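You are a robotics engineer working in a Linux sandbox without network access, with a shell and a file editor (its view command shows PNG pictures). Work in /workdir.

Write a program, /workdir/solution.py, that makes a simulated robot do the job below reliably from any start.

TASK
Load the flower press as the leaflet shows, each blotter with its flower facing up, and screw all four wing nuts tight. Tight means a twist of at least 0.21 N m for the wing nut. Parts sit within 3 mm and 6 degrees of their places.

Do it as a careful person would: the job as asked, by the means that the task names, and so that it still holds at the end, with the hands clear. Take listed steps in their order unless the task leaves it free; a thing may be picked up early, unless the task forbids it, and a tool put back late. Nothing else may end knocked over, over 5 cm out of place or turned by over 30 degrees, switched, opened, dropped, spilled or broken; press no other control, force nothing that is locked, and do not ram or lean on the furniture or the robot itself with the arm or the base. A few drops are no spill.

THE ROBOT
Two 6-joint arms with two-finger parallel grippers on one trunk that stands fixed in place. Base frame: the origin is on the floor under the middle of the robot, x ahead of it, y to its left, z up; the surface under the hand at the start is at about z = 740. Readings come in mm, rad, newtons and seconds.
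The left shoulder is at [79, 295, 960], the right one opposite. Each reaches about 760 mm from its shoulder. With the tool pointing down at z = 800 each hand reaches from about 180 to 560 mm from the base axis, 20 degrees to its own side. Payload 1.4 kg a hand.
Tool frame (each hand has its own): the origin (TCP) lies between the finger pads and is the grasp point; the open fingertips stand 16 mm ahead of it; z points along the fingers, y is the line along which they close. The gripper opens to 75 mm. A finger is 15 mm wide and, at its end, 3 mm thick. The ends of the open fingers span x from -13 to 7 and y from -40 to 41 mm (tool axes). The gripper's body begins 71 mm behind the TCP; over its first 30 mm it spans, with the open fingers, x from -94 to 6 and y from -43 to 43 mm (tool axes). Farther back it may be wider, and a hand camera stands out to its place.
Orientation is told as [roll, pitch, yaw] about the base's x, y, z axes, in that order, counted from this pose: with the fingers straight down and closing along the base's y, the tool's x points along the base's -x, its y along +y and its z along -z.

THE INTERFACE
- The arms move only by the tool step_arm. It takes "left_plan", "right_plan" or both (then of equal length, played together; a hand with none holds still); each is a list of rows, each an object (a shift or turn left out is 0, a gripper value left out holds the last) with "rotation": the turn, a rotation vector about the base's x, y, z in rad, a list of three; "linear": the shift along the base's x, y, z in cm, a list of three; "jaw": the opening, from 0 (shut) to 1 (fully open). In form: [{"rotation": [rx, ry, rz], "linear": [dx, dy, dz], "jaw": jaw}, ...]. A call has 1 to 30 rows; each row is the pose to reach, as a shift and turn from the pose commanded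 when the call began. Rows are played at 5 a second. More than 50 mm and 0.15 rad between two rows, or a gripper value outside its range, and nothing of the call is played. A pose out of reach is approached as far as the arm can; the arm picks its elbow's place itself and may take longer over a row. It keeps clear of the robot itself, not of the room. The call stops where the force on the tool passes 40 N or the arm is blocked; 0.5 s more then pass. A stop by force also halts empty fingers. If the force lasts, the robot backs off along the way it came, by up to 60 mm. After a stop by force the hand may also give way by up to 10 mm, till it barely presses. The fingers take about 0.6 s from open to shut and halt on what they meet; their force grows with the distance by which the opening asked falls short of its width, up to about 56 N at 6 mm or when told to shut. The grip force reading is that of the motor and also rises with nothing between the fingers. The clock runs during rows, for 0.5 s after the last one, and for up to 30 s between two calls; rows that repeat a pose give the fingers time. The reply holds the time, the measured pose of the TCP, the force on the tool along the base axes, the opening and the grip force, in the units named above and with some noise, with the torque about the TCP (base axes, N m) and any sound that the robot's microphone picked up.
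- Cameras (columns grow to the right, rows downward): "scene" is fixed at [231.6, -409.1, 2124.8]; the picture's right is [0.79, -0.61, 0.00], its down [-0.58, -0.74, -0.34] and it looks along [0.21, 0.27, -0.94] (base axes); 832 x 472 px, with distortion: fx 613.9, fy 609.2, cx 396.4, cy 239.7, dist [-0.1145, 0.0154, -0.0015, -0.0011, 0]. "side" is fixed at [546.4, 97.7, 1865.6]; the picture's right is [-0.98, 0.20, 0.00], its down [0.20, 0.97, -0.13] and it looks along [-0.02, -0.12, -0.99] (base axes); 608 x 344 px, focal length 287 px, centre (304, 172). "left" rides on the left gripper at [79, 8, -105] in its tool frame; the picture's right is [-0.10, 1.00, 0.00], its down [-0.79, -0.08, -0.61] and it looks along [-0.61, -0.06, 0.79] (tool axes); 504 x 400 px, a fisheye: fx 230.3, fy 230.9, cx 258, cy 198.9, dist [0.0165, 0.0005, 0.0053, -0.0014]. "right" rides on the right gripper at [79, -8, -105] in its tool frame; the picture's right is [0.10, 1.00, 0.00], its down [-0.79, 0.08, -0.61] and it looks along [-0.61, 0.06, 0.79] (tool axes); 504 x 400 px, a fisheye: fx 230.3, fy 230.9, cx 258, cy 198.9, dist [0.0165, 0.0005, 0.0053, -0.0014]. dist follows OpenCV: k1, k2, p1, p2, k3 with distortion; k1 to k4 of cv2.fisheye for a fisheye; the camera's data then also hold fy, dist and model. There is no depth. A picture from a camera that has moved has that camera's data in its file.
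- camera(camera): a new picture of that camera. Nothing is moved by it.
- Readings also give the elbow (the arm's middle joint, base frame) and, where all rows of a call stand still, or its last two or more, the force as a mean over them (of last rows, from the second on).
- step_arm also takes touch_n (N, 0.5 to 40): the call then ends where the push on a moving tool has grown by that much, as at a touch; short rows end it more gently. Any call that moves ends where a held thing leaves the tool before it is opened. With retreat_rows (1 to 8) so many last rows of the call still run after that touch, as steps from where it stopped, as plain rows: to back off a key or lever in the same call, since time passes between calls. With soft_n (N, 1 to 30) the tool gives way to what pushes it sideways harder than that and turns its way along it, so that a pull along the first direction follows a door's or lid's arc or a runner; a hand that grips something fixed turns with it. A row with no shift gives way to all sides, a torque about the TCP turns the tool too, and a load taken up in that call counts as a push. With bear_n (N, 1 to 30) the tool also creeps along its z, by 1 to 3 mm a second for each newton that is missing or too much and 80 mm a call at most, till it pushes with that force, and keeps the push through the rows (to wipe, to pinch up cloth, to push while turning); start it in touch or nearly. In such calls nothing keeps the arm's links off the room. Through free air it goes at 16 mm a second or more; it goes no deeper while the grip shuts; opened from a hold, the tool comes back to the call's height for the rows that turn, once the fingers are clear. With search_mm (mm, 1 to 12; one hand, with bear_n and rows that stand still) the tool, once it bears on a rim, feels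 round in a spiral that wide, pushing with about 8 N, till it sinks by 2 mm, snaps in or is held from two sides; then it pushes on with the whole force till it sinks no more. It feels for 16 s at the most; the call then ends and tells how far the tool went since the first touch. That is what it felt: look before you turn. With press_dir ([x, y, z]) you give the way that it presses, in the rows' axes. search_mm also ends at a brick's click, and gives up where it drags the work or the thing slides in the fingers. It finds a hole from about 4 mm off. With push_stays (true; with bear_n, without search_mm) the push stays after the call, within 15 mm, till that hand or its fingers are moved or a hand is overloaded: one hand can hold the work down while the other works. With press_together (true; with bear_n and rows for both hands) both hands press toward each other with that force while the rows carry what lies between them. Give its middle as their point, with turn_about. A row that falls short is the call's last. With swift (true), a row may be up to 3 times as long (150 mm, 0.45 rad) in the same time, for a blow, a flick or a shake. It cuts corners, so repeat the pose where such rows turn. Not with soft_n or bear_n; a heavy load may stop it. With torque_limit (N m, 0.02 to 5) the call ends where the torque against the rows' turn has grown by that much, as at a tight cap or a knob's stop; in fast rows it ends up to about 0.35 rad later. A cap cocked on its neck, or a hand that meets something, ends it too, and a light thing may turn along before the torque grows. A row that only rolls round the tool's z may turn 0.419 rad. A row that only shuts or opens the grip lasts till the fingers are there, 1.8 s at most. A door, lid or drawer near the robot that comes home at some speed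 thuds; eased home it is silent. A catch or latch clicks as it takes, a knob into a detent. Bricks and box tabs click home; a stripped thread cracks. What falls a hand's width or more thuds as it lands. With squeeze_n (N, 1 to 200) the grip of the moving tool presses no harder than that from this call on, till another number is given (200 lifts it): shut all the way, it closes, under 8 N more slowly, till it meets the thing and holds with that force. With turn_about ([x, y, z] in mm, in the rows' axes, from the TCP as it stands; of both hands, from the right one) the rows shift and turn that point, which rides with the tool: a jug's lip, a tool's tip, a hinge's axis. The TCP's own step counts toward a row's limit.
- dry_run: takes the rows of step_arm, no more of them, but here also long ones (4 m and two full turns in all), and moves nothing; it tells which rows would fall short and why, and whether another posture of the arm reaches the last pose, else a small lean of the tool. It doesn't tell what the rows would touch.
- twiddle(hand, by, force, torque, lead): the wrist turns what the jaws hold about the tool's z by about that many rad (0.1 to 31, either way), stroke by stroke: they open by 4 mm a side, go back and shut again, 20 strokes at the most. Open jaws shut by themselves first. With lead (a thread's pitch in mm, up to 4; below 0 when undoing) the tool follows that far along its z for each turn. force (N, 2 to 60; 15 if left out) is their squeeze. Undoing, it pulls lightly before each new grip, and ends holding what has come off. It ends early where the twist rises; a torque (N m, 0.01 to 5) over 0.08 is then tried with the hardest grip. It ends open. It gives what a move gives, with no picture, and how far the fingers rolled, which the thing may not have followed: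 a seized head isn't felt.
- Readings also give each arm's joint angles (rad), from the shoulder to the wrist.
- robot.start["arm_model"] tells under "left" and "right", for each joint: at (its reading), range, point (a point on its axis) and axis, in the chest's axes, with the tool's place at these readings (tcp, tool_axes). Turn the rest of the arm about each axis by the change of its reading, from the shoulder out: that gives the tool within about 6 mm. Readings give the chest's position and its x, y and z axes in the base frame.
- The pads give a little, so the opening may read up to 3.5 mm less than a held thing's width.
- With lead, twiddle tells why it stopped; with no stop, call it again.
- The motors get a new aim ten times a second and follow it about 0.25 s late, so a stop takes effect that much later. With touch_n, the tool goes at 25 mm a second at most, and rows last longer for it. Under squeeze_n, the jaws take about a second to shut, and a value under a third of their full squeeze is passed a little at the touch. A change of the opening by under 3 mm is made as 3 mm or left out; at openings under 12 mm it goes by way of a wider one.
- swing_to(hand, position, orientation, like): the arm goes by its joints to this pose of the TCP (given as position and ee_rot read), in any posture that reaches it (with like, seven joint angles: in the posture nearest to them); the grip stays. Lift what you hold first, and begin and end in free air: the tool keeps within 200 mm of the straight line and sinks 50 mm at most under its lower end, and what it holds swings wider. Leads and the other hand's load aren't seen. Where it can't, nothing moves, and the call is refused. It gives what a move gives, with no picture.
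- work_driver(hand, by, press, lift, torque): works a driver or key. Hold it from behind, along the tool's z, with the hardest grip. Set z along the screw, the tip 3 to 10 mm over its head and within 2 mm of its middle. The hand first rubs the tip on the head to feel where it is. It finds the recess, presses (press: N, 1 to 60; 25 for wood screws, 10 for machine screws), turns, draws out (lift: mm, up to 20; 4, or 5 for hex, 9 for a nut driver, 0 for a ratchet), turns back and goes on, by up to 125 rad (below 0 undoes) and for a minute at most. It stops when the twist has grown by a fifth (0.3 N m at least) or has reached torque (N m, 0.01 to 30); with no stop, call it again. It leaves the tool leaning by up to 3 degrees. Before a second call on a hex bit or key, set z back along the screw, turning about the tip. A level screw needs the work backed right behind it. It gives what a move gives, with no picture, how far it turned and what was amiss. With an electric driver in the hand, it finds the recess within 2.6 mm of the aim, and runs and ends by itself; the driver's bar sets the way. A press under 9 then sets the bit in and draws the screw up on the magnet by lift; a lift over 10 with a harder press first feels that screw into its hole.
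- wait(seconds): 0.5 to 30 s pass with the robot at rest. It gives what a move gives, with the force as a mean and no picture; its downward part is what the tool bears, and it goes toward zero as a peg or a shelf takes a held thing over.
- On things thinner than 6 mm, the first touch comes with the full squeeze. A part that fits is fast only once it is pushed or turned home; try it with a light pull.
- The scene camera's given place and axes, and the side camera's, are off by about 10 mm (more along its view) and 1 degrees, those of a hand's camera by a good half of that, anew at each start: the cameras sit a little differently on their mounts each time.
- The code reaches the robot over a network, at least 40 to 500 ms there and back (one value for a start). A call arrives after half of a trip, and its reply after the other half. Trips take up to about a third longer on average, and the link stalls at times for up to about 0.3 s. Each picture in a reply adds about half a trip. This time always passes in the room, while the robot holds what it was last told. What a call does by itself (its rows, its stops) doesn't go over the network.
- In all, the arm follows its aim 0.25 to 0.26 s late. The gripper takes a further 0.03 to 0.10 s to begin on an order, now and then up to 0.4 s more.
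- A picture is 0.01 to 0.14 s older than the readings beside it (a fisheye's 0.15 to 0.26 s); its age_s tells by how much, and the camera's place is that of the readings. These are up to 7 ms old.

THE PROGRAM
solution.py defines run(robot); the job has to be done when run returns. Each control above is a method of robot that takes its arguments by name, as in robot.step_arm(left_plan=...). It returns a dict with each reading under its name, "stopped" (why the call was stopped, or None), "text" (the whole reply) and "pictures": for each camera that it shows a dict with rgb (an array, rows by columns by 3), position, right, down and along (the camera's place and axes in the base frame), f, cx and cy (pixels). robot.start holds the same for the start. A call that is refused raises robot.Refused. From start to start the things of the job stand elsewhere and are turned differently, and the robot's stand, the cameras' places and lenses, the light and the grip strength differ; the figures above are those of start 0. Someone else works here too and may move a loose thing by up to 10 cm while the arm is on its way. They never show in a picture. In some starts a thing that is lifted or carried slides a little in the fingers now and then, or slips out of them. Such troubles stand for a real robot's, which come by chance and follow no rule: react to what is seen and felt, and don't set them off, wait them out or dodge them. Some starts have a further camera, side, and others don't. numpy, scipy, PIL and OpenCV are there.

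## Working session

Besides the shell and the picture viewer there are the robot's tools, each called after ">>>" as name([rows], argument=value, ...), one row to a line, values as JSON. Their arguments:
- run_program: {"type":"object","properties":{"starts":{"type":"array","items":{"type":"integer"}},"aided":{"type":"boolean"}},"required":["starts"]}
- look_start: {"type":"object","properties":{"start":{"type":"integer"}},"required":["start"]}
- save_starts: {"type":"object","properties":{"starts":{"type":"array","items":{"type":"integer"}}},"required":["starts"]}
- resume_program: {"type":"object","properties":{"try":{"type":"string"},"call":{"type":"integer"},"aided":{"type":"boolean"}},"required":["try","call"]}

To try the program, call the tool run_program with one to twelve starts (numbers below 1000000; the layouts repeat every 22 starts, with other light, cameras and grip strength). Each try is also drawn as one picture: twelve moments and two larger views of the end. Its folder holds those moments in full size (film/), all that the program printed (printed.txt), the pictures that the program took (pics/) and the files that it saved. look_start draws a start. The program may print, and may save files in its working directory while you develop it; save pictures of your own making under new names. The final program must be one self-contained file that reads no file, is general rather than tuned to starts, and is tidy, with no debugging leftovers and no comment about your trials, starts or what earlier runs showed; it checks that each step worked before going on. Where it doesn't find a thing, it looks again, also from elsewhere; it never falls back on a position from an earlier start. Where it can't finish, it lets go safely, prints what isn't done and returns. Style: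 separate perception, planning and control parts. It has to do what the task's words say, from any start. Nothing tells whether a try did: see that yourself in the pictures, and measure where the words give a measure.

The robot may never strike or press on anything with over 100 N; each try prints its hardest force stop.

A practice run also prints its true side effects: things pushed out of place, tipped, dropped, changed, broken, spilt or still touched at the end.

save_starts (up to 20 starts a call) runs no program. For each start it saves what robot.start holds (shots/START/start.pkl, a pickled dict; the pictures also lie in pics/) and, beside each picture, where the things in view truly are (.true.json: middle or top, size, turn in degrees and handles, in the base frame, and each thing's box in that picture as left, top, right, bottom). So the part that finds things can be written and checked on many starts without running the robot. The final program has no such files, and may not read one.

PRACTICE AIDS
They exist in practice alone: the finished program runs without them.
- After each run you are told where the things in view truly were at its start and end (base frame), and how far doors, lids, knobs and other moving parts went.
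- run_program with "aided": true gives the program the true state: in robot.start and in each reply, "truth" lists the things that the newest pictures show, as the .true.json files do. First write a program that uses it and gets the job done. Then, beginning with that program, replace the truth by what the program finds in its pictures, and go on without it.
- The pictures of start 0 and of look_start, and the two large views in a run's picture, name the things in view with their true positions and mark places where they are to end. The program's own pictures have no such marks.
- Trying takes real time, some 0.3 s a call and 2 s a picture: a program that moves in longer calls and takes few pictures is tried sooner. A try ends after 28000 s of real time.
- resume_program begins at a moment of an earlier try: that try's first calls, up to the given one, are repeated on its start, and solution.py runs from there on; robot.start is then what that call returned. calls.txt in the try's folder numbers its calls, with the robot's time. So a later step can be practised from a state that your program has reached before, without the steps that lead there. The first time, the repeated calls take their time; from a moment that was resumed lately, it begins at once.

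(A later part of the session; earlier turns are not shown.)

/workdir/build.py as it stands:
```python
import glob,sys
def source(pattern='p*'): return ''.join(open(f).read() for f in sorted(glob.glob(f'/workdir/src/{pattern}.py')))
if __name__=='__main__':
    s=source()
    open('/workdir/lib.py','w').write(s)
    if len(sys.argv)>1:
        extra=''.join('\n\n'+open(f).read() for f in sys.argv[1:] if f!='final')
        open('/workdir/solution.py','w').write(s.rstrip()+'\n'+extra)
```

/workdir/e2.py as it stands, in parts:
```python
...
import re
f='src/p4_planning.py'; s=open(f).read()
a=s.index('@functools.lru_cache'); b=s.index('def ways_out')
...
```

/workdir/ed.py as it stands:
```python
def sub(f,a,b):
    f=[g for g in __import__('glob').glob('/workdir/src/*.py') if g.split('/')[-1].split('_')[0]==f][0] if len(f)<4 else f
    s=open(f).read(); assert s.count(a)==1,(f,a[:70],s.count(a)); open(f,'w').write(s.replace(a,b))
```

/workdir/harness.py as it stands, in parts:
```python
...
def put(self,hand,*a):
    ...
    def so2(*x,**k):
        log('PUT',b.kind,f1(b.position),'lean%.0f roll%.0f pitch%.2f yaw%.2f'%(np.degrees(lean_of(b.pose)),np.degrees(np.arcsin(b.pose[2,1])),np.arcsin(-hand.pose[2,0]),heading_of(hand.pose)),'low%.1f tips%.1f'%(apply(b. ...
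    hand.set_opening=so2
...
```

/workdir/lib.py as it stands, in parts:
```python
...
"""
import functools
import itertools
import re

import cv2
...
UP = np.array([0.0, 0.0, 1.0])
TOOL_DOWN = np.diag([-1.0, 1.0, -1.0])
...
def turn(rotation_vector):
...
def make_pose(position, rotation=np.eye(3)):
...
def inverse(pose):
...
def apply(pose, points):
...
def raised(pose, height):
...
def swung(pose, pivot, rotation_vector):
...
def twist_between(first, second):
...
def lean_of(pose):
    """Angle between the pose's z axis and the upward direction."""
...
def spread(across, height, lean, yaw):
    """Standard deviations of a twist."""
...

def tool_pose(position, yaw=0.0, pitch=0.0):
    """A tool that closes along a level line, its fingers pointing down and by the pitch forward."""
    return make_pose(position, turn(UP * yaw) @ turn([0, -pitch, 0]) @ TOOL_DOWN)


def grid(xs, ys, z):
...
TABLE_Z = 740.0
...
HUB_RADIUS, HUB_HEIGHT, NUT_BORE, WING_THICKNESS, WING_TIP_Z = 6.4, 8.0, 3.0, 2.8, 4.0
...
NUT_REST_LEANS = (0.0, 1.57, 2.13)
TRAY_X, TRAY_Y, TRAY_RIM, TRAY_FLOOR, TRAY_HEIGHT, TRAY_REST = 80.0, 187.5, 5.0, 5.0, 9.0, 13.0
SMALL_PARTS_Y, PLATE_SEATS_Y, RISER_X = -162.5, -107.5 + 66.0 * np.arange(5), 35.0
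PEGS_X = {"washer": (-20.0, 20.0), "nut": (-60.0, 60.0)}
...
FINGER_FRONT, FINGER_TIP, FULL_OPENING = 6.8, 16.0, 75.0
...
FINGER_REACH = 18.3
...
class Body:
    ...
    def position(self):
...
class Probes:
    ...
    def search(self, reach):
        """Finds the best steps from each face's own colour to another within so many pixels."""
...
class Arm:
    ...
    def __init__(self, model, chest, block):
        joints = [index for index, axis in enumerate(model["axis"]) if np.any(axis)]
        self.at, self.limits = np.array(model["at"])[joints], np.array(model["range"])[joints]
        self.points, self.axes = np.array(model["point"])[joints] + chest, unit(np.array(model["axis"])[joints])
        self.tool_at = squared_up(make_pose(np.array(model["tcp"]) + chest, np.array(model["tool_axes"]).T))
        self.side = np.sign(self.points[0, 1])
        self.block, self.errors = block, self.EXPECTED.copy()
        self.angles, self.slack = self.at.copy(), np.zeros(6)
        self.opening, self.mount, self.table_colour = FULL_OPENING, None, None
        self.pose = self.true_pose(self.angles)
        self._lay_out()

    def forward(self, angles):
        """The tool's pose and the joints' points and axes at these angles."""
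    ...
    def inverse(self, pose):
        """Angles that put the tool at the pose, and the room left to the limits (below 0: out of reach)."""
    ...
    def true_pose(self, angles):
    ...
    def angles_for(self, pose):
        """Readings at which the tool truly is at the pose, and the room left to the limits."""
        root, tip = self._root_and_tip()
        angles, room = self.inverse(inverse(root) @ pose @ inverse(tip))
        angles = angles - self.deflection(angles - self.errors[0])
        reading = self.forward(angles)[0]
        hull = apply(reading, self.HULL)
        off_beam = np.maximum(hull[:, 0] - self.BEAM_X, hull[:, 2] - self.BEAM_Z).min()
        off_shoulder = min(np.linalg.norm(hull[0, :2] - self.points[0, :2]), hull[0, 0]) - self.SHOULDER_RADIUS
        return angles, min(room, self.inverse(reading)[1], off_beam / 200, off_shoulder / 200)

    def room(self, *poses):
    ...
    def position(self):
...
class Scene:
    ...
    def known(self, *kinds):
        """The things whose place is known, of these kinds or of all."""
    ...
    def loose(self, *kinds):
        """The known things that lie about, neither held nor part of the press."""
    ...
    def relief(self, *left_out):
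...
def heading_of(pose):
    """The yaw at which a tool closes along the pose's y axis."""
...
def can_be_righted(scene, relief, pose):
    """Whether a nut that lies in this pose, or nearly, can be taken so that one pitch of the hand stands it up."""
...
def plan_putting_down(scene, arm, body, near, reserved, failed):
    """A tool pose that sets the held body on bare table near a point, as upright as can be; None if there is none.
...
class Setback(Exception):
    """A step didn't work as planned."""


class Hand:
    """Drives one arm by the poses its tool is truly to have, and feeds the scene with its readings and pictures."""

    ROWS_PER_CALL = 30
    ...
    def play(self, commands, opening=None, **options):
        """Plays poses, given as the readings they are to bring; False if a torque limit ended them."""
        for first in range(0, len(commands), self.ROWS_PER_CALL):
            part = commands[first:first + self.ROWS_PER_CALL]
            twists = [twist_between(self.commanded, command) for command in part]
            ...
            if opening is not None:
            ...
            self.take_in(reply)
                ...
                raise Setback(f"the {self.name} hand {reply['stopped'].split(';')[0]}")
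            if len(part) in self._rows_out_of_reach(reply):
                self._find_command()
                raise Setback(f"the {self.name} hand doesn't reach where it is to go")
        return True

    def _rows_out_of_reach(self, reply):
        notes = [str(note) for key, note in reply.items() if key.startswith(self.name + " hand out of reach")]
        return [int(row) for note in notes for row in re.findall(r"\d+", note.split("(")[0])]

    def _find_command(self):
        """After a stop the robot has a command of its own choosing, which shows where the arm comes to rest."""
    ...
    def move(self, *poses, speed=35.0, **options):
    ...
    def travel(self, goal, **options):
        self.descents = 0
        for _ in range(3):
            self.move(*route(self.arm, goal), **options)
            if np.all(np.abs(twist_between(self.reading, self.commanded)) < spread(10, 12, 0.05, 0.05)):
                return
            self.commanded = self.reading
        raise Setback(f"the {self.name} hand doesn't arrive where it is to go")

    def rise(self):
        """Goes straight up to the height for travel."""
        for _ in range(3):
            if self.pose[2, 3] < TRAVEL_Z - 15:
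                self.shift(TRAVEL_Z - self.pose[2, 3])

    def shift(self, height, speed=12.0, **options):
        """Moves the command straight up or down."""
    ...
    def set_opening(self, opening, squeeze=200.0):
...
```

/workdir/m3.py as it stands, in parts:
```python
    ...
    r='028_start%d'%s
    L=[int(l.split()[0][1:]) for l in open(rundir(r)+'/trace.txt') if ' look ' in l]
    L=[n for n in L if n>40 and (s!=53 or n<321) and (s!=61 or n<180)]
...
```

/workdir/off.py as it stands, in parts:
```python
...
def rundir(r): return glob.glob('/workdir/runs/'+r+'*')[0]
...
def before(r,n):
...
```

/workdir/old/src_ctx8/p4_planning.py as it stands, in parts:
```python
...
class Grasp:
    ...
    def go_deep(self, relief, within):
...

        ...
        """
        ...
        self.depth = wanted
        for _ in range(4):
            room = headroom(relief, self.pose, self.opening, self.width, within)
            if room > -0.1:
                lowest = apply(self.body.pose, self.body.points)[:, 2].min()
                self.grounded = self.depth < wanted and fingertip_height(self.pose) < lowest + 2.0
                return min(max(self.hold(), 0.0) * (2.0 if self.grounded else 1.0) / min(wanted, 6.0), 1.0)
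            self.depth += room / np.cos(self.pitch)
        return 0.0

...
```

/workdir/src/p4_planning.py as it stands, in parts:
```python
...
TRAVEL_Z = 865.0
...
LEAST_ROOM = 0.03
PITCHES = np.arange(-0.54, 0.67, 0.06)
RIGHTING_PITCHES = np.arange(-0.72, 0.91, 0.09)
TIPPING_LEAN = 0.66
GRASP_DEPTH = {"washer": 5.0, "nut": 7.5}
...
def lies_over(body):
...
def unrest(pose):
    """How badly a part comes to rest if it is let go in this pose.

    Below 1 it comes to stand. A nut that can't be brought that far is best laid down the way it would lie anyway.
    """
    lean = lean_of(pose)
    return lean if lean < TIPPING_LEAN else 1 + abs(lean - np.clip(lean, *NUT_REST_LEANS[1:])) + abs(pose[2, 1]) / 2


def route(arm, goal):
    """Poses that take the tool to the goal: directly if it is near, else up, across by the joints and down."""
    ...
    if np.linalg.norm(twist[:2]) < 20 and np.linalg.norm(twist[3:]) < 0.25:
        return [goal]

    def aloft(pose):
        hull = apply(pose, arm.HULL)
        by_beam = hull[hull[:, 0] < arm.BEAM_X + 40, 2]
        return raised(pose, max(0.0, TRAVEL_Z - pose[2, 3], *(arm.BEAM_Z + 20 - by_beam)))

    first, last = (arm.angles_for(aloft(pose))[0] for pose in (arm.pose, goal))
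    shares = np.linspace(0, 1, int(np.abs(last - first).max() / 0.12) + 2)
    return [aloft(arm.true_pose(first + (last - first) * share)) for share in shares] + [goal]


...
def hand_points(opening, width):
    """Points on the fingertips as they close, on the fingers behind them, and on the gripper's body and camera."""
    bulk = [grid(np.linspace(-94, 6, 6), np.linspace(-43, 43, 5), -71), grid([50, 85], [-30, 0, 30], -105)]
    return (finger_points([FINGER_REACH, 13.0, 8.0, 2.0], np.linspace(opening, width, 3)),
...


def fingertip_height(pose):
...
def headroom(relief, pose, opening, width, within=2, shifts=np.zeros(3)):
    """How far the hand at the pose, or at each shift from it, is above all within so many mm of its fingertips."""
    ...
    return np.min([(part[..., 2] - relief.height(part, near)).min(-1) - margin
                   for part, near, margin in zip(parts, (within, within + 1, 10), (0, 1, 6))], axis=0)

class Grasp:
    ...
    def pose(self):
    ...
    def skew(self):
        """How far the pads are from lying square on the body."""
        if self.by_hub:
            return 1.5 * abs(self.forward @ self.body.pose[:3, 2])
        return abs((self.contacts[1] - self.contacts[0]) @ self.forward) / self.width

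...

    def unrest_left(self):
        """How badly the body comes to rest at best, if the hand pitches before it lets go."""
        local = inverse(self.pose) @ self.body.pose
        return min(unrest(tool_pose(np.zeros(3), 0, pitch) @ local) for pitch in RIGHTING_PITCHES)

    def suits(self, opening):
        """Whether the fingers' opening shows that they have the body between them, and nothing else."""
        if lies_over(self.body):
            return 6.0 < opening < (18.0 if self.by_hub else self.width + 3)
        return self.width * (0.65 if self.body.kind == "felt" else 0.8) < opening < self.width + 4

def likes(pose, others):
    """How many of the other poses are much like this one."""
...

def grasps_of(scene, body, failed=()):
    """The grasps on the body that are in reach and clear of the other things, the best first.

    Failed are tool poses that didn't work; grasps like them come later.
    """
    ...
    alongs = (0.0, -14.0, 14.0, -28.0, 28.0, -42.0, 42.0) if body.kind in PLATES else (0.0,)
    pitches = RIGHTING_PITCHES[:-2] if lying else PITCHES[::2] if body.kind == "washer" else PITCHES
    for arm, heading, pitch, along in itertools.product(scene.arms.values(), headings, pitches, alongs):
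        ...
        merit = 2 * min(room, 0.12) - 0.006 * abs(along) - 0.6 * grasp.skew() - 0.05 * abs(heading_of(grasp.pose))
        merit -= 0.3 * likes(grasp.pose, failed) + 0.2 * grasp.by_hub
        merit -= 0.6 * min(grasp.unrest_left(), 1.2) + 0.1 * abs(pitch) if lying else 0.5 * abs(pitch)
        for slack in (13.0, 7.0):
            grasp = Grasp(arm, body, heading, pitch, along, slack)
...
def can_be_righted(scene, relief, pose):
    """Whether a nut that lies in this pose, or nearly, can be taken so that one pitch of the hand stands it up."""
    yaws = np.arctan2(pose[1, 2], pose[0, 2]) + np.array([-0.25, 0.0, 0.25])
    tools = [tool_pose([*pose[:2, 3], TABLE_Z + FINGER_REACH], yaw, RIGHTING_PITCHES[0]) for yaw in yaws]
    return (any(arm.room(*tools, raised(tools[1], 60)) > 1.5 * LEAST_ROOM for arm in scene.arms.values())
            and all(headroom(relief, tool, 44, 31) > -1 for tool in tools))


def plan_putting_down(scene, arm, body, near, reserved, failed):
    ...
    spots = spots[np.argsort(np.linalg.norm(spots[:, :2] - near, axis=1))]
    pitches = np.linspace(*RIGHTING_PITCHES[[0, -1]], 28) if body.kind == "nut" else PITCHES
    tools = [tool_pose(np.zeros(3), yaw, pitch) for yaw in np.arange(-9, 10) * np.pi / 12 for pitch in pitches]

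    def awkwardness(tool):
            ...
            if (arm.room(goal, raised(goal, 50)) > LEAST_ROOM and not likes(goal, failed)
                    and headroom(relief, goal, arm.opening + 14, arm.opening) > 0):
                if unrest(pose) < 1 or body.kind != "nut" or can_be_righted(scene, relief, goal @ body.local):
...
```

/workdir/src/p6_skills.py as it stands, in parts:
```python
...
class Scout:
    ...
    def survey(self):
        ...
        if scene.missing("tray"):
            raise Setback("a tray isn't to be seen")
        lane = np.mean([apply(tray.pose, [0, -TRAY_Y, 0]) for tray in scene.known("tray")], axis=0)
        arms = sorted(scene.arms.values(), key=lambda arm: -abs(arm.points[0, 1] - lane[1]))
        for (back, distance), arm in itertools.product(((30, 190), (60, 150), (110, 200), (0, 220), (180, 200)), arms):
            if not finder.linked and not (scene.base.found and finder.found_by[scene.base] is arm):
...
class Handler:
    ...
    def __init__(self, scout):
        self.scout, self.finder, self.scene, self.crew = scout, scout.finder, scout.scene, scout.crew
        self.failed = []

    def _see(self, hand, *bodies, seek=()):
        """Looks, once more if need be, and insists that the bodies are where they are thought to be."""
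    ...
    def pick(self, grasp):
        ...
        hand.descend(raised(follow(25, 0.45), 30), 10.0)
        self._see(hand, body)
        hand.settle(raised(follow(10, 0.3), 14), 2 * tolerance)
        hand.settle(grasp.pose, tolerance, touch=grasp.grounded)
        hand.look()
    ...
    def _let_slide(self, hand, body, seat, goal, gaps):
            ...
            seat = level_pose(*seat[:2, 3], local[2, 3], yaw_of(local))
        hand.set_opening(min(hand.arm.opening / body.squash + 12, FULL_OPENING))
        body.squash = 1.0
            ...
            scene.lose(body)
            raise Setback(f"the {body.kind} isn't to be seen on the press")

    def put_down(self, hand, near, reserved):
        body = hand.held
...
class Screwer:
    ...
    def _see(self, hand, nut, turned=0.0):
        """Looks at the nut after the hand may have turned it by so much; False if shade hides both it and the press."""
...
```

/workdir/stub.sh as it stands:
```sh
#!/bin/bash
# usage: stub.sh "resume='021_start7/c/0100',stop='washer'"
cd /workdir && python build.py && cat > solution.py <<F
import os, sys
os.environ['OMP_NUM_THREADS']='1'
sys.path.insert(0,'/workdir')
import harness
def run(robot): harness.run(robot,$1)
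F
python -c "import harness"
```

```bash
cd /workdir && cp -r src old/src_ctx9 && cat > e5.py <<'E'
from ed import sub
# geometry: tilt
sub('p0','''def tool_pose(position, yaw=0.0, pitch=0.0):
    """A tool that closes along a level line, its fingers pointing down and by the pitch forward."""
    return make_pose(position, turn(UP * yaw) @ turn([0, -pitch, 0]) @ TOOL_DOWN)''',
'''def tool_pose(position, yaw=0.0, pitch=0.0, tilt=0.0):
    """A tool whose fingers point down and by the pitch forward, and close along a line that is level but for the tilt."""
    return make_pose(position, turn(UP * yaw) @ turn([tilt, 0, 0]) @ turn([0, -pitch, 0]) @ TOOL_DOWN)''')
sub('p0','import re\n','')
# walls
sub('p1','''SMALL_PARTS_Y, PLATE_SEATS_Y''','''# The table stands between two walls. Hands and joints go so far beyond a tray's middle, or the robot's while that isn't known.
ROOM_PAST_TRAY, LEAST_SIDE_ROOM = 272.0, 440.0
SMALL_PARTS_Y, PLATE_SEATS_Y''')
sub('p3','''        self.side = np.sign(self.points[0, 1])
''','''        self.side, self.side_room = np.sign(self.points[0, 1]), LEAST_SIDE_ROOM
''')
sub('p3','''        reading = self.forward(angles)[0]
        hull = apply(reading, self.HULL)''','''        reading, points, _ = self.forward(angles)
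        hull = apply(reading, self.HULL)''')
sub('p3','''        return angles, min(room, self.inverse(reading)[1], off_beam / 200, off_shoulder / 200)''',
'''        off_wall = self.side_room - (self.side * np.vstack([hull, points])[:, 1]).max()
        return angles, min(room, self.inverse(reading)[1], min(off_beam, off_shoulder, off_wall) / 200)''')
sub('p6','''            raise Setback("a tray isn't to be seen")
''','''            raise Setback("a tray isn't to be seen")
        for arm in scene.arms.values():
            arm.side_room = max(arm.side * tray.position[1] for tray in scene.known("tray")) + ROOM_PAST_TRAY
''')
# aloft / route
sub('p4','''RIGHTING_PITCHES = np.arange(-0.72, 0.91, 0.09)
TIPPING_LEAN = 0.66''','''# From where the gripper's body to where its camera would meet the table.
RIGHTING_PITCHES = np.linspace(-0.6, 0.98, 19)
TIPPING_LEAN, WINGS_DOWN_LEAN = 0.68, 1.85''')
sub('p4','''    Below 1 it comes to stand. A nut that can't be brought that far is best laid down the way it would lie anyway.
    """
    lean = lean_of(pose)
    return lean if lean < TIPPING_LEAN else 1 + abs(lean - np.clip(lean, *NUT_REST_LEANS[1:])) + abs(pose[2, 1]) / 2
''','''    Below 1 it comes to stand. A nut that can't be brought that far is best laid on its wing tips, as it can't roll there.
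    """
    lean = lean_of(pose)
    return lean if lean < TIPPING_LEAN else 1 + abs(lean - NUT_REST_LEANS[-1]) / 2 + abs(pose[2, 1]) / 2


def aloft(arm, pose):
    """The pose lifted to the height for travel, and set as much more upright as the arm needs it there."""
    options = []
    for share in np.linspace(0, 1, 6):
        eased = swung(pose, pose[:3, 3], share * np.cross(UP, pose[:3, 2]))
        hull = apply(eased, arm.HULL)
        by_beam = hull[hull[:, 0] < arm.BEAM_X + 40, 2]
        options.append(raised(eased, max(0.0, TRAVEL_Z - pose[2, 3], *(arm.BEAM_Z + 20 - by_beam))))
        if arm.room(options[-1]) > LEAST_ROOM:
            break
    return max(options, key=arm.room)
''')
sub('p4','''        return [goal]

    def aloft(pose):
        hull = apply(pose, arm.HULL)
        by_beam = hull[hull[:, 0] < arm.BEAM_X + 40, 2]
        return raised(pose, max(0.0, TRAVEL_Z - pose[2, 3], *(arm.BEAM_Z + 20 - by_beam)))

    first, last = (arm.angles_for(aloft(pose))[0] for pose in (arm.pose, goal))
    shares = np.linspace(0, 1, int(np.abs(last - first).max() / 0.12) + 2)
    return [aloft(arm.true_pose(first + (last - first) * share)) for share in shares] + [goal]''','''        return [goal]
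    first, last = (arm.angles_for(aloft(arm, pose))[0] for pose in (arm.pose, goal))
    shares = np.linspace(0, 1, int(np.abs(last - first).max() / 0.12) + 2)
    return [aloft(arm, arm.true_pose(first + (last - first) * share)) for share in shares] + [goal]''')
sub('p4','''grid(np.linspace(-94, 6, 6), np.linspace(-43, 43, 5), -71), grid([50, 85], [-30, 0, 30], -105)]''','''grid(np.linspace(-98, 6, 6), np.linspace(-43, 43, 5), -58), grid([50, 75], [-30, 0, 30], -105)]''')
sub('p4','''(within, within + 1, 10), (0, 1, 6))''','''(within, within + 1, 10), (0, 1, 3))''')
sub('p4','''    def unrest_left(self):
        """How badly the body comes to rest at best, if the hand pitches before it lets go."""
        local = inverse(self.pose) @ self.body.pose
        return min(unrest(tool_pose(np.zeros(3), 0, pitch) @ local) for pitch in RIGHTING_PITCHES)
''','''    def promise(self):
        """How well the grasp serves to stand a lying nut up, at once or by laying it down anew.

        Wing tips that lie on the table are a sure hold, and the hub is one while they don't.
        """
        local = inverse(self.pose) @ self.body.pose
        rights = min(unrest(tool_pose(np.zeros(3), 0, pitch) @ local) for pitch in RIGHTING_PITCHES) < 1
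        sure = self.by_hub != (lean_of(self.body.pose) > WINGS_DOWN_LEAN)
        if sure:
            return 0.9 * rights
        return -0.2 if rights or self.by_hub else -0.5
''')
sub('p4','''        if lies_over(self.body):
            return 6.0 < opening < (18.0 if self.by_hub else self.width + 3)
''','''        if self.by_hub:
            return 6.0 < opening < 13.0
''')
sub('p4','''    pitches = RIGHTING_PITCHES[:-2] if lying''','''    pitches = RIGHTING_PITCHES[:-3] if lying''')
sub('p4','''        merit -= 0.3 * likes(grasp.pose, failed) + 0.2 * grasp.by_hub
        merit -= 0.6 * min(grasp.unrest_left(), 1.2) + 0.1 * abs(pitch) if lying else 0.5 * abs(pitch)
''','''        merit += (grasp.promise() - 0.1 * abs(pitch) if lying else -0.5 * abs(pitch)) - 0.4 * likes(grasp.pose, tried)
''')
sub('p4','''def grasps_of(scene, body, failed=()):
    """The grasps on the body that are in reach and clear of the other things, the best first.

    Failed are tool poses that didn't work; grasps like them come later.''','''def grasps_of(scene, body, tried=()):
    """The grasps on the body that are in reach and clear of the other things, the best first.

    Tried are tool poses that haven't led to a part being put on; grasps like them come later.''')
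s=open('src/p4_planning.py').read().replace('failed','tried'); open('src/p4_planning.py','w').write(s)
sub('p4','''    yaws = np.arctan2(pose[1, 2], pose[0, 2]) + np.array([-0.25, 0.0, 0.25])
    tools = [tool_pose([*pose[:2, 3], TABLE_Z + FINGER_REACH], yaw, RIGHTING_PITCHES[0]) for yaw in yaws]
    return (any(arm.room(*tools, raised(tools[1], 60)) > 1.5 * LEAST_ROOM for arm in scene.arms.values())
            and all(headroom(relief, tool, 44, 31) > -1 for tool in tools))''','''    yaws = np.arctan2(pose[1, 2], pose[0, 2]) + np.array([-0.25, 0.0, 0.25])
    tools = [tool_pose(apply(pose, UP * WING_TIP_Z), yaw, RIGHTING_PITCHES[0]) @ make_pose(-UP * 12) for yaw in yaws]
    tools = [raised(tool, TABLE_Z + 0.5 - fingertip_height(tool)) for tool in tools]
    return (abs(yaws[1]) < 1.6 and all(headroom(relief, tool, 44, 31) > -1 for tool in tools)
            and any(arm.room(*tools, raised(tools[1], 60)) > 2 * LEAST_ROOM for arm in scene.arms.values()))''')
sub('p4','''    pitches = np.linspace(*RIGHTING_PITCHES[[0, -1]], 28) if body.kind == "nut" else PITCHES
    tools = [tool_pose(np.zeros(3), yaw, pitch) for yaw in np.arange(-9, 10) * np.pi / 12 for pitch in pitches]
''','''    pitches = RIGHTING_PITCHES if body.kind == "nut" else PITCHES
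    tilts = (0.0, -0.45, 0.45) if body.kind == "nut" and abs(body.local[1, 2]) > 0.7 else (0.0,)
    tools = [tool_pose(np.zeros(3), *angles) for angles in itertools.product(np.arange(-9, 10) * np.pi / 12, pitches, tilts)]
''')
sub('p4','''headroom(relief, goal, arm.opening + 14, arm.opening) > 0):''','''headroom(relief, goal, arm.opening + 12, arm.opening) > -2.5):''')
# control
sub('p5','''    """A step didn't work as planned."""
''','''    """A step didn't work as planned."""


class ShortOfReach(Setback):
    """The arm has stopped short of a pose."""
''')
sub('p5','''            if len(part) in self._rows_out_of_reach(reply):
                self._find_command()
                raise Setback(f"the {self.name} hand doesn't reach where it is to go")
        return True

    def _rows_out_of_reach(self, reply):
        notes = [str(note) for key, note in reply.items() if key.startswith(self.name + " hand out of reach")]
        return [int(row) for note in notes for row in re.findall(r"\\d+", note.split("(")[0])]
''','''            if any(key.startswith(self.name + " hand out of reach") for key in reply):
                self._find_command()
                raise ShortOfReach(f"the {self.name} hand doesn't reach where it is to go")
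        return True
''')
sub('p5','''        for _ in range(3):
            self.move(*route(self.arm, goal), **options)
            if np.all(np.abs(twist_between(self.reading, self.commanded)) < spread(10, 12, 0.05, 0.05)):
                return
            self.commanded = self.reading
''','''        for _ in range(4):
            with contextlib.suppress(ShortOfReach):
                self.move(*route(self.arm, goal), **options)
                if np.all(np.abs(twist_between(self.reading, self.commanded)) < spread(10, 12, 0.05, 0.05)):
                    return
                self._find_command()
''')
sub('p5','''        """Goes straight up to the height for travel."""
        for _ in range(3):
            if self.pose[2, 3] < TRAVEL_Z - 15:
                self.shift(TRAVEL_Z - self.pose[2, 3])
''','''        """Goes up to the height for travel."""
        if self.pose[2, 3] < TRAVEL_Z - 15:
            self.move(aloft(self.arm, self.pose), speed=12.0)
''')
sub('p0','import functools\n','import contextlib\nimport functools\n')
s=open('src/p6_skills.py').read().replace('self.failed','self.tried'); open('src/p6_skills.py','w').write(s)
s=open('src/p7_job.py').read().replace('failed','tried'); open('src/p7_job.py','w').write(s)
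sub('p6','''            self._see(hand, body)
        self.tried.clear()
''','''            self._see(hand, body)
''')
sub('p6','''        self.tried.pop()
        hand.set_opening(min(hand.arm.opening / body.squash + 14, FULL_OPENING))''','''        hand.set_opening(min(hand.arm.opening / body.squash + 12, FULL_OPENING))''')
sub('p6','''            raise Setback(f"the {body.kind} isn't to be seen on the press")
''','''            raise Setback(f"the {body.kind} isn't to be seen on the press")
        self.tried.clear()
''')
sub('p7','''        change_tack = len(tried) % 3 == 2
''','''        change_tack = sum(np.linalg.norm(pose[:3, 3] - body.position) < 45 for pose in tried) % 3 == 2
''')
E
PYTHONPATH=. python e5.py && grep -n "_rows_out\|re\.\(find\|search\)" src/*.py; grep -n "travel" src/p5*.py; python build.py; grep -n "self.commanded = self.reading" src/p5*.py
```

```text
84:    def travel(self, goal, **options):
95:        """Goes up to the height for travel."""
174:        hand.travel(tool_pose([310, 380 * hand.arm.side, 930]))
66:        self.commanded = self.reading
```

```bash
cd /workdir && cat > t2.py <<'E'
from off import *
import re
def settle(b):
    """where the nut would come to lie"""
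    p=b.pose; L=lean_of(p); rest=0 if L<.7 else 1.57 if L<1.85 else 2.13
    R=turn(UP*np.arctan2(p[1,2],p[0,2]))@turn([0,rest,0]) if rest else turn(UP*heading_of(p))
    return make_pose([*p[:2,3],740-(b.points@R[2]).min()],R)
for r in sys.argv[1:]:
    L=open(rundir(r)+'/trace.txt').read().split('\n'); done=[]
    for i,l in enumerate(L):
        if 'PICK nut' in l and int(re.search(r'lean(\d+)',l)[1])>30:
            p=np.array(eval(re.search(r'\[.*?\]',l)[0]))
            if p[0]<400 or any(np.linalg.norm(p-q)<20 for q in done): continue
            done.append(p)
            n=[int(k.split()[0][1:]) for k in L[i:] if ' look ' in k][0]
            sc,fd,arm,view=before(r,n)
            for a in sc.arms.values(): a.side_room=max(a.side*t.position[1] for t in sc.known('tray'))+ROOM_PAST_TRAY
            for m in sc.inventory: m.strayed=False
            b=min(sc.loose('nut'),key=lambda b:np.linalg.norm(b.position-p)); tried=[]
            print(r,n,p,'lean%.0f roll%.0f'%(np.degrees(lean_of(b.pose)),np.degrees(np.arcsin(b.pose[2,1]))))
            for k in range(4):
                if not lies_over(b): break
                t=time.time(); G=grasps_of(sc,b,tried); t=time.time()-t
                if not G: print('   none'); break
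                g=G[0]; o='   %d %s p%.2f h%.2f lift%.1f firm%.2f sl%d hub%d prom%.1f %.1fs'%(len(G),'LR'[int(g.arm.side<0)],g.pitch,heading_of(g.pose),g.lift,g.firmness,g.slack,g.by_hub,g.promise(),t)
                tried.append(g.pose)
                b.local=inverse(g.pose)@b.pose; b.carrier=g.arm; g.arm.opening=g.width; t=time.time()
                goal=plan_putting_down(sc,g.arm,b,np.array([330,sc.base.position[1]+210*g.arm.side]),[],tried)
                if goal is None: print(o,'no put'); break
                tried.append(goal); b.put(goal@b.local,None)
                print(o+' put %s p%.2f y%.2f tilt%.2f lean%.0f ok%d %.1fs'%(goal[:2,3].round(),np.arcsin(-goal[2,0]),heading_of(goal),np.arcsin(goal[2,1]),np.degrees(lean_of(b.pose)),can_be_righted(sc,sc.relief(b),b.pose),time.time()-t))
                b.put(settle(b),None)
E
OMP_NUM_THREADS=1 python t2.py 033_start66 033_start67 033_start68 033_start69 033_start70 033_start71 > o1.txt & OMP_NUM_THREADS=1 python t2.py 033_start75 033_start76 033_start77 033_start79 033_start81 > o2.txt; wait; cat o1.txt o2.txt
```

```text
033_start66 80 [ 632 -125  747] lean85 roll22
   12 R p0.72 h0.35 lift3.1 firm0.61 sl13 hub0 prom-0.2 0.4s put [ 344. -208.] p-0.60 y-0.00 tilt0.00 lean33 ok0 0.0s
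033_start68 73 [629  82 746] lean91 roll-1
   10 L p0.72 h0.03 lift3.8 firm1.00 sl13 hub0 prom-0.5 0.4s put [323. 225.] p0.19 y-0.00 tilt0.00 lean121 ok1 0.1s
   316 L p-0.51 h-0.00 lift6.1 firm0.90 sl13 hub0 prom0.9 1.0s put [352. 240.] p0.98 y-0.00 tilt0.00 lean37 ok0 0.1s
033_start68 345 [ 617 -173  746] lean90 roll-0
   33 R p0.45 h-0.32 lift0.0 firm1.00 sl13 hub1 prom0.0 0.4s put [ 329. -312.] p0.41 y-0.00 tilt-0.45 lean116 ok1 0.1s
   322 R p-0.60 h1.57 lift6.2 firm0.99 sl13 hub0 prom0.9 1.0s put [ 352. -195.] p0.98 y-0.00 tilt0.00 lean32 ok0 0.1s
033_start68 422 [ 454 -292  751] lean108 roll6
   74 R p0.19 h-0.22 lift0.0 firm0.90 sl13 hub1 prom-0.2 0.9s put [ 315. -415.] p0.25 y-0.00 tilt-0.45 lean134 ok1 0.1s
   276 R p-0.60 h1.58 lift6.2 firm0.99 sl13 hub0 prom0.9 0.9s put [ 367. -345.] p0.98 y-0.00 tilt0.00 lean32 ok0 0.1s
033_start69 90 [577 -80 751] lean89 roll-0
   54 R p0.54 h-0.27 lift1.1 firm1.00 sl13 hub1 prom0.0 0.5s put [ 360. -236.] p0.48 y-0.00 tilt-0.45 lean115 ok1 0.1s
   312 R p-0.60 h1.57 lift6.2 firm0.99 sl13 hub0 prom0.9 1.0s put [ 352. -240.] p0.98 y-0.00 tilt0.00 lean32 ok0 0.1s
033_start70 120 [543 112 752] lean92 roll-0
   119 L p0.54 h-0.91 lift0.0 firm0.97 sl13 hub1 prom0.0 0.7s put [330. 214.] p0.41 y-0.00 tilt-0.45 lean118 ok1 0.2s
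   302 L p-0.60 h1.57 lift6.2 firm0.99 sl13 hub0 prom0.9 1.1s put [337. 153.] p0.98 y-0.26 tilt0.00 lean32 ok0 0.1s
033_start70 173 [584 191 747] lean89 roll20
   32 L p0.28 h0.06 lift0.0 firm0.99 sl13 hub1 prom0.0 0.6s put [258. 234.] p0.56 y-1.05 tilt-0.45 lean115 ok1 0.3s
   176 L p-0.60 h0.52 lift6.2 firm0.99 sl13 hub0 prom0.9 0.7s put [337. 333.] p0.98 y-0.26 tilt0.00 lean32 ok0 0.1s
033_start71 78 [659 404 746] lean90 roll0
   22 L p0.72 h0.84 lift0.0 firm1.00 sl13 hub1 prom0.0 0.4s put [341. 183.] p0.63 y-0.00 tilt-0.45 lean116 ok1 0.1s
   318 L p-0.60 h1.57 lift6.2 firm0.99 sl13 hub0 prom0.9 1.1s put [337. 180.] p0.98 y-0.00 tilt0.00 lean32 ok0 0.1s
033_start75 66 [643  77 746] lean90 roll-0
   10 L p0.63 h-0.26 lift4.3 firm0.97 sl13 hub0 prom-0.2 0.4s put [344. 211.] p-0.60 y-0.00 tilt0.00 lean25 ok0 0.0s
033_start76 66 [601 211 751] lean90 roll1
   36 L p0.54 h-0.51 lift0.0 firm1.00 sl13 hub1 prom0.0 0.4s put [344. 207.] p0.48 y-0.00 tilt0.45 lean116 ok1 0.1s
   336 L p-0.60 h-1.57 lift6.2 firm0.99 sl13 hub0 prom0.9 1.1s put [337. 210.] p0.98 y-0.00 tilt0.00 lean32 ok0 0.1s
033_start77 53 [519  42 746] lean91 roll0
   34 R p0.63 h1.56 lift4.5 firm1.00 sl13 hub0 prom-0.2 0.6s put [239. -30.] p-0.60 y-0.00 tilt0.00 lean20 ok0 0.1s
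033_start77 115 [520 273 752] lean89 roll-0
   206 L p-0.07 h1.25 lift0.0 firm0.99 sl13 hub1 prom0.0 0.8s put [291. 341.] p-0.07 y-0.00 tilt0.45 lean115 ok1 0.1s
   228 L p-0.60 h-1.57 lift6.2 firm0.99 sl13 hub0 prom0.9 0.9s put [296.  -6.] p0.98 y-0.79 tilt0.00 lean32 ok0 0.2s
033_start79 87 [ 654 -238  747] lean90 roll17
   18 R p0.63 h0.23 lift0.0 firm1.00 sl13 hub1 prom0.0 0.4s put [ 339. -223.] p0.78 y-0.00 tilt-0.45 lean116 ok1 0.1s
   322 R p-0.60 h1.57 lift6.2 firm0.99 sl13 hub0 prom0.9 1.0s put [ 337. -225.] p0.98 y-0.00 tilt0.00 lean32 ok0 0.1s
033_start79 272 [435 -21 747] lean93 roll0
   69 R p0.01 h-0.10 lift0.9 firm1.00 sl13 hub0 prom-0.5 1.0s put [ 299. -211.] p-0.51 y-0.00 tilt0.00 lean122 ok1 0.1s
   274 R p-0.60 h-0.31 lift6.2 firm0.99 sl13 hub0 prom0.9 0.9s put [ 367. -150.] p0.98 y-0.00 tilt0.00 lean32 ok0 0.1s
033_start81 78 [555 108 752] lean92 roll1
   100 L p0.45 h-0.17 lift0.2 firm1.00 sl13 hub1 prom0.0 0.6s put [330. 251.] p0.41 y-0.00 tilt0.45 lean118 ok1 0.1s
   302 L p-0.60 h-1.57 lift6.2 firm0.99 sl13 hub0 prom0.9 1.0s put [337. 267.] p0.98 y0.26 tilt0.00 lean32 ok0 0.1s
033_start81 161 [598 218 747] lean90 roll18
   59 L p0.37 h0.53 lift0.0 firm1.00 sl13 hub1 prom0.0 0.5s put [328. 213.] p0.48 y-0.00 tilt-0.45 lean116 ok1 0.4s
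   300 L p-0.60 h1.57 lift6.2 firm0.99 sl13 hub0 prom0.9 1.0s put [337. 348.] p0.98 y-0.26 tilt0.00 lean32 ok0 0.1s
```

```bash
cd /workdir && PYTHONPATH=. python - <<'E'
from ed import sub
sub('p4','''        rights = min(unrest(tool_pose(np.zeros(3), 0, pitch) @ local) for pitch in RIGHTING_PITCHES) < 1
        sure = self.by_hub != (lean_of(self.body.pose) > WINGS_DOWN_LEAN)
        if sure:
            return 0.9 * rights
        return -0.2 if rights or self.by_hub else -0.5
''','''        left = min(unrest(tool_pose(np.zeros(3), 0, pitch) @ local) for pitch in RIGHTING_PITCHES)
        if self.by_hub != (lean_of(self.body.pose) > WINGS_DOWN_LEAN):
            return 1.5 - left if left < 1 else 0.0
        return -0.2 if left < 1 or self.by_hub else -0.5
''')
E
sed -i "s/'lean%.0f roll%.0f pitch%.2f yaw%.2f'%(/'lean%.0f roll%.0f pitch%.2f yaw%.2f tilt%.2f'%(/; s/np.arcsin(-hand.pose\[2,0\]),heading_of(hand.pose)),'low/np.arcsin(-hand.pose[2,0]),heading_of(hand.pose),np.arcsin(hand.pose[2,1])),'low/" harness.py
rm -f STOP; ./stub.sh "tries=12,real=2700,sim=1500,stop='left felt',script=__import__('x2').script"; cat solution.py
```

```text
import os, sys
os.environ['OMP_NUM_THREADS']='1'
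sys.path.insert(0,'/workdir')
import harness
def run(robot): harness.run(robot,tries=12,real=2700,sim=1500,stop='left felt',script=__import__('x2').script)
```

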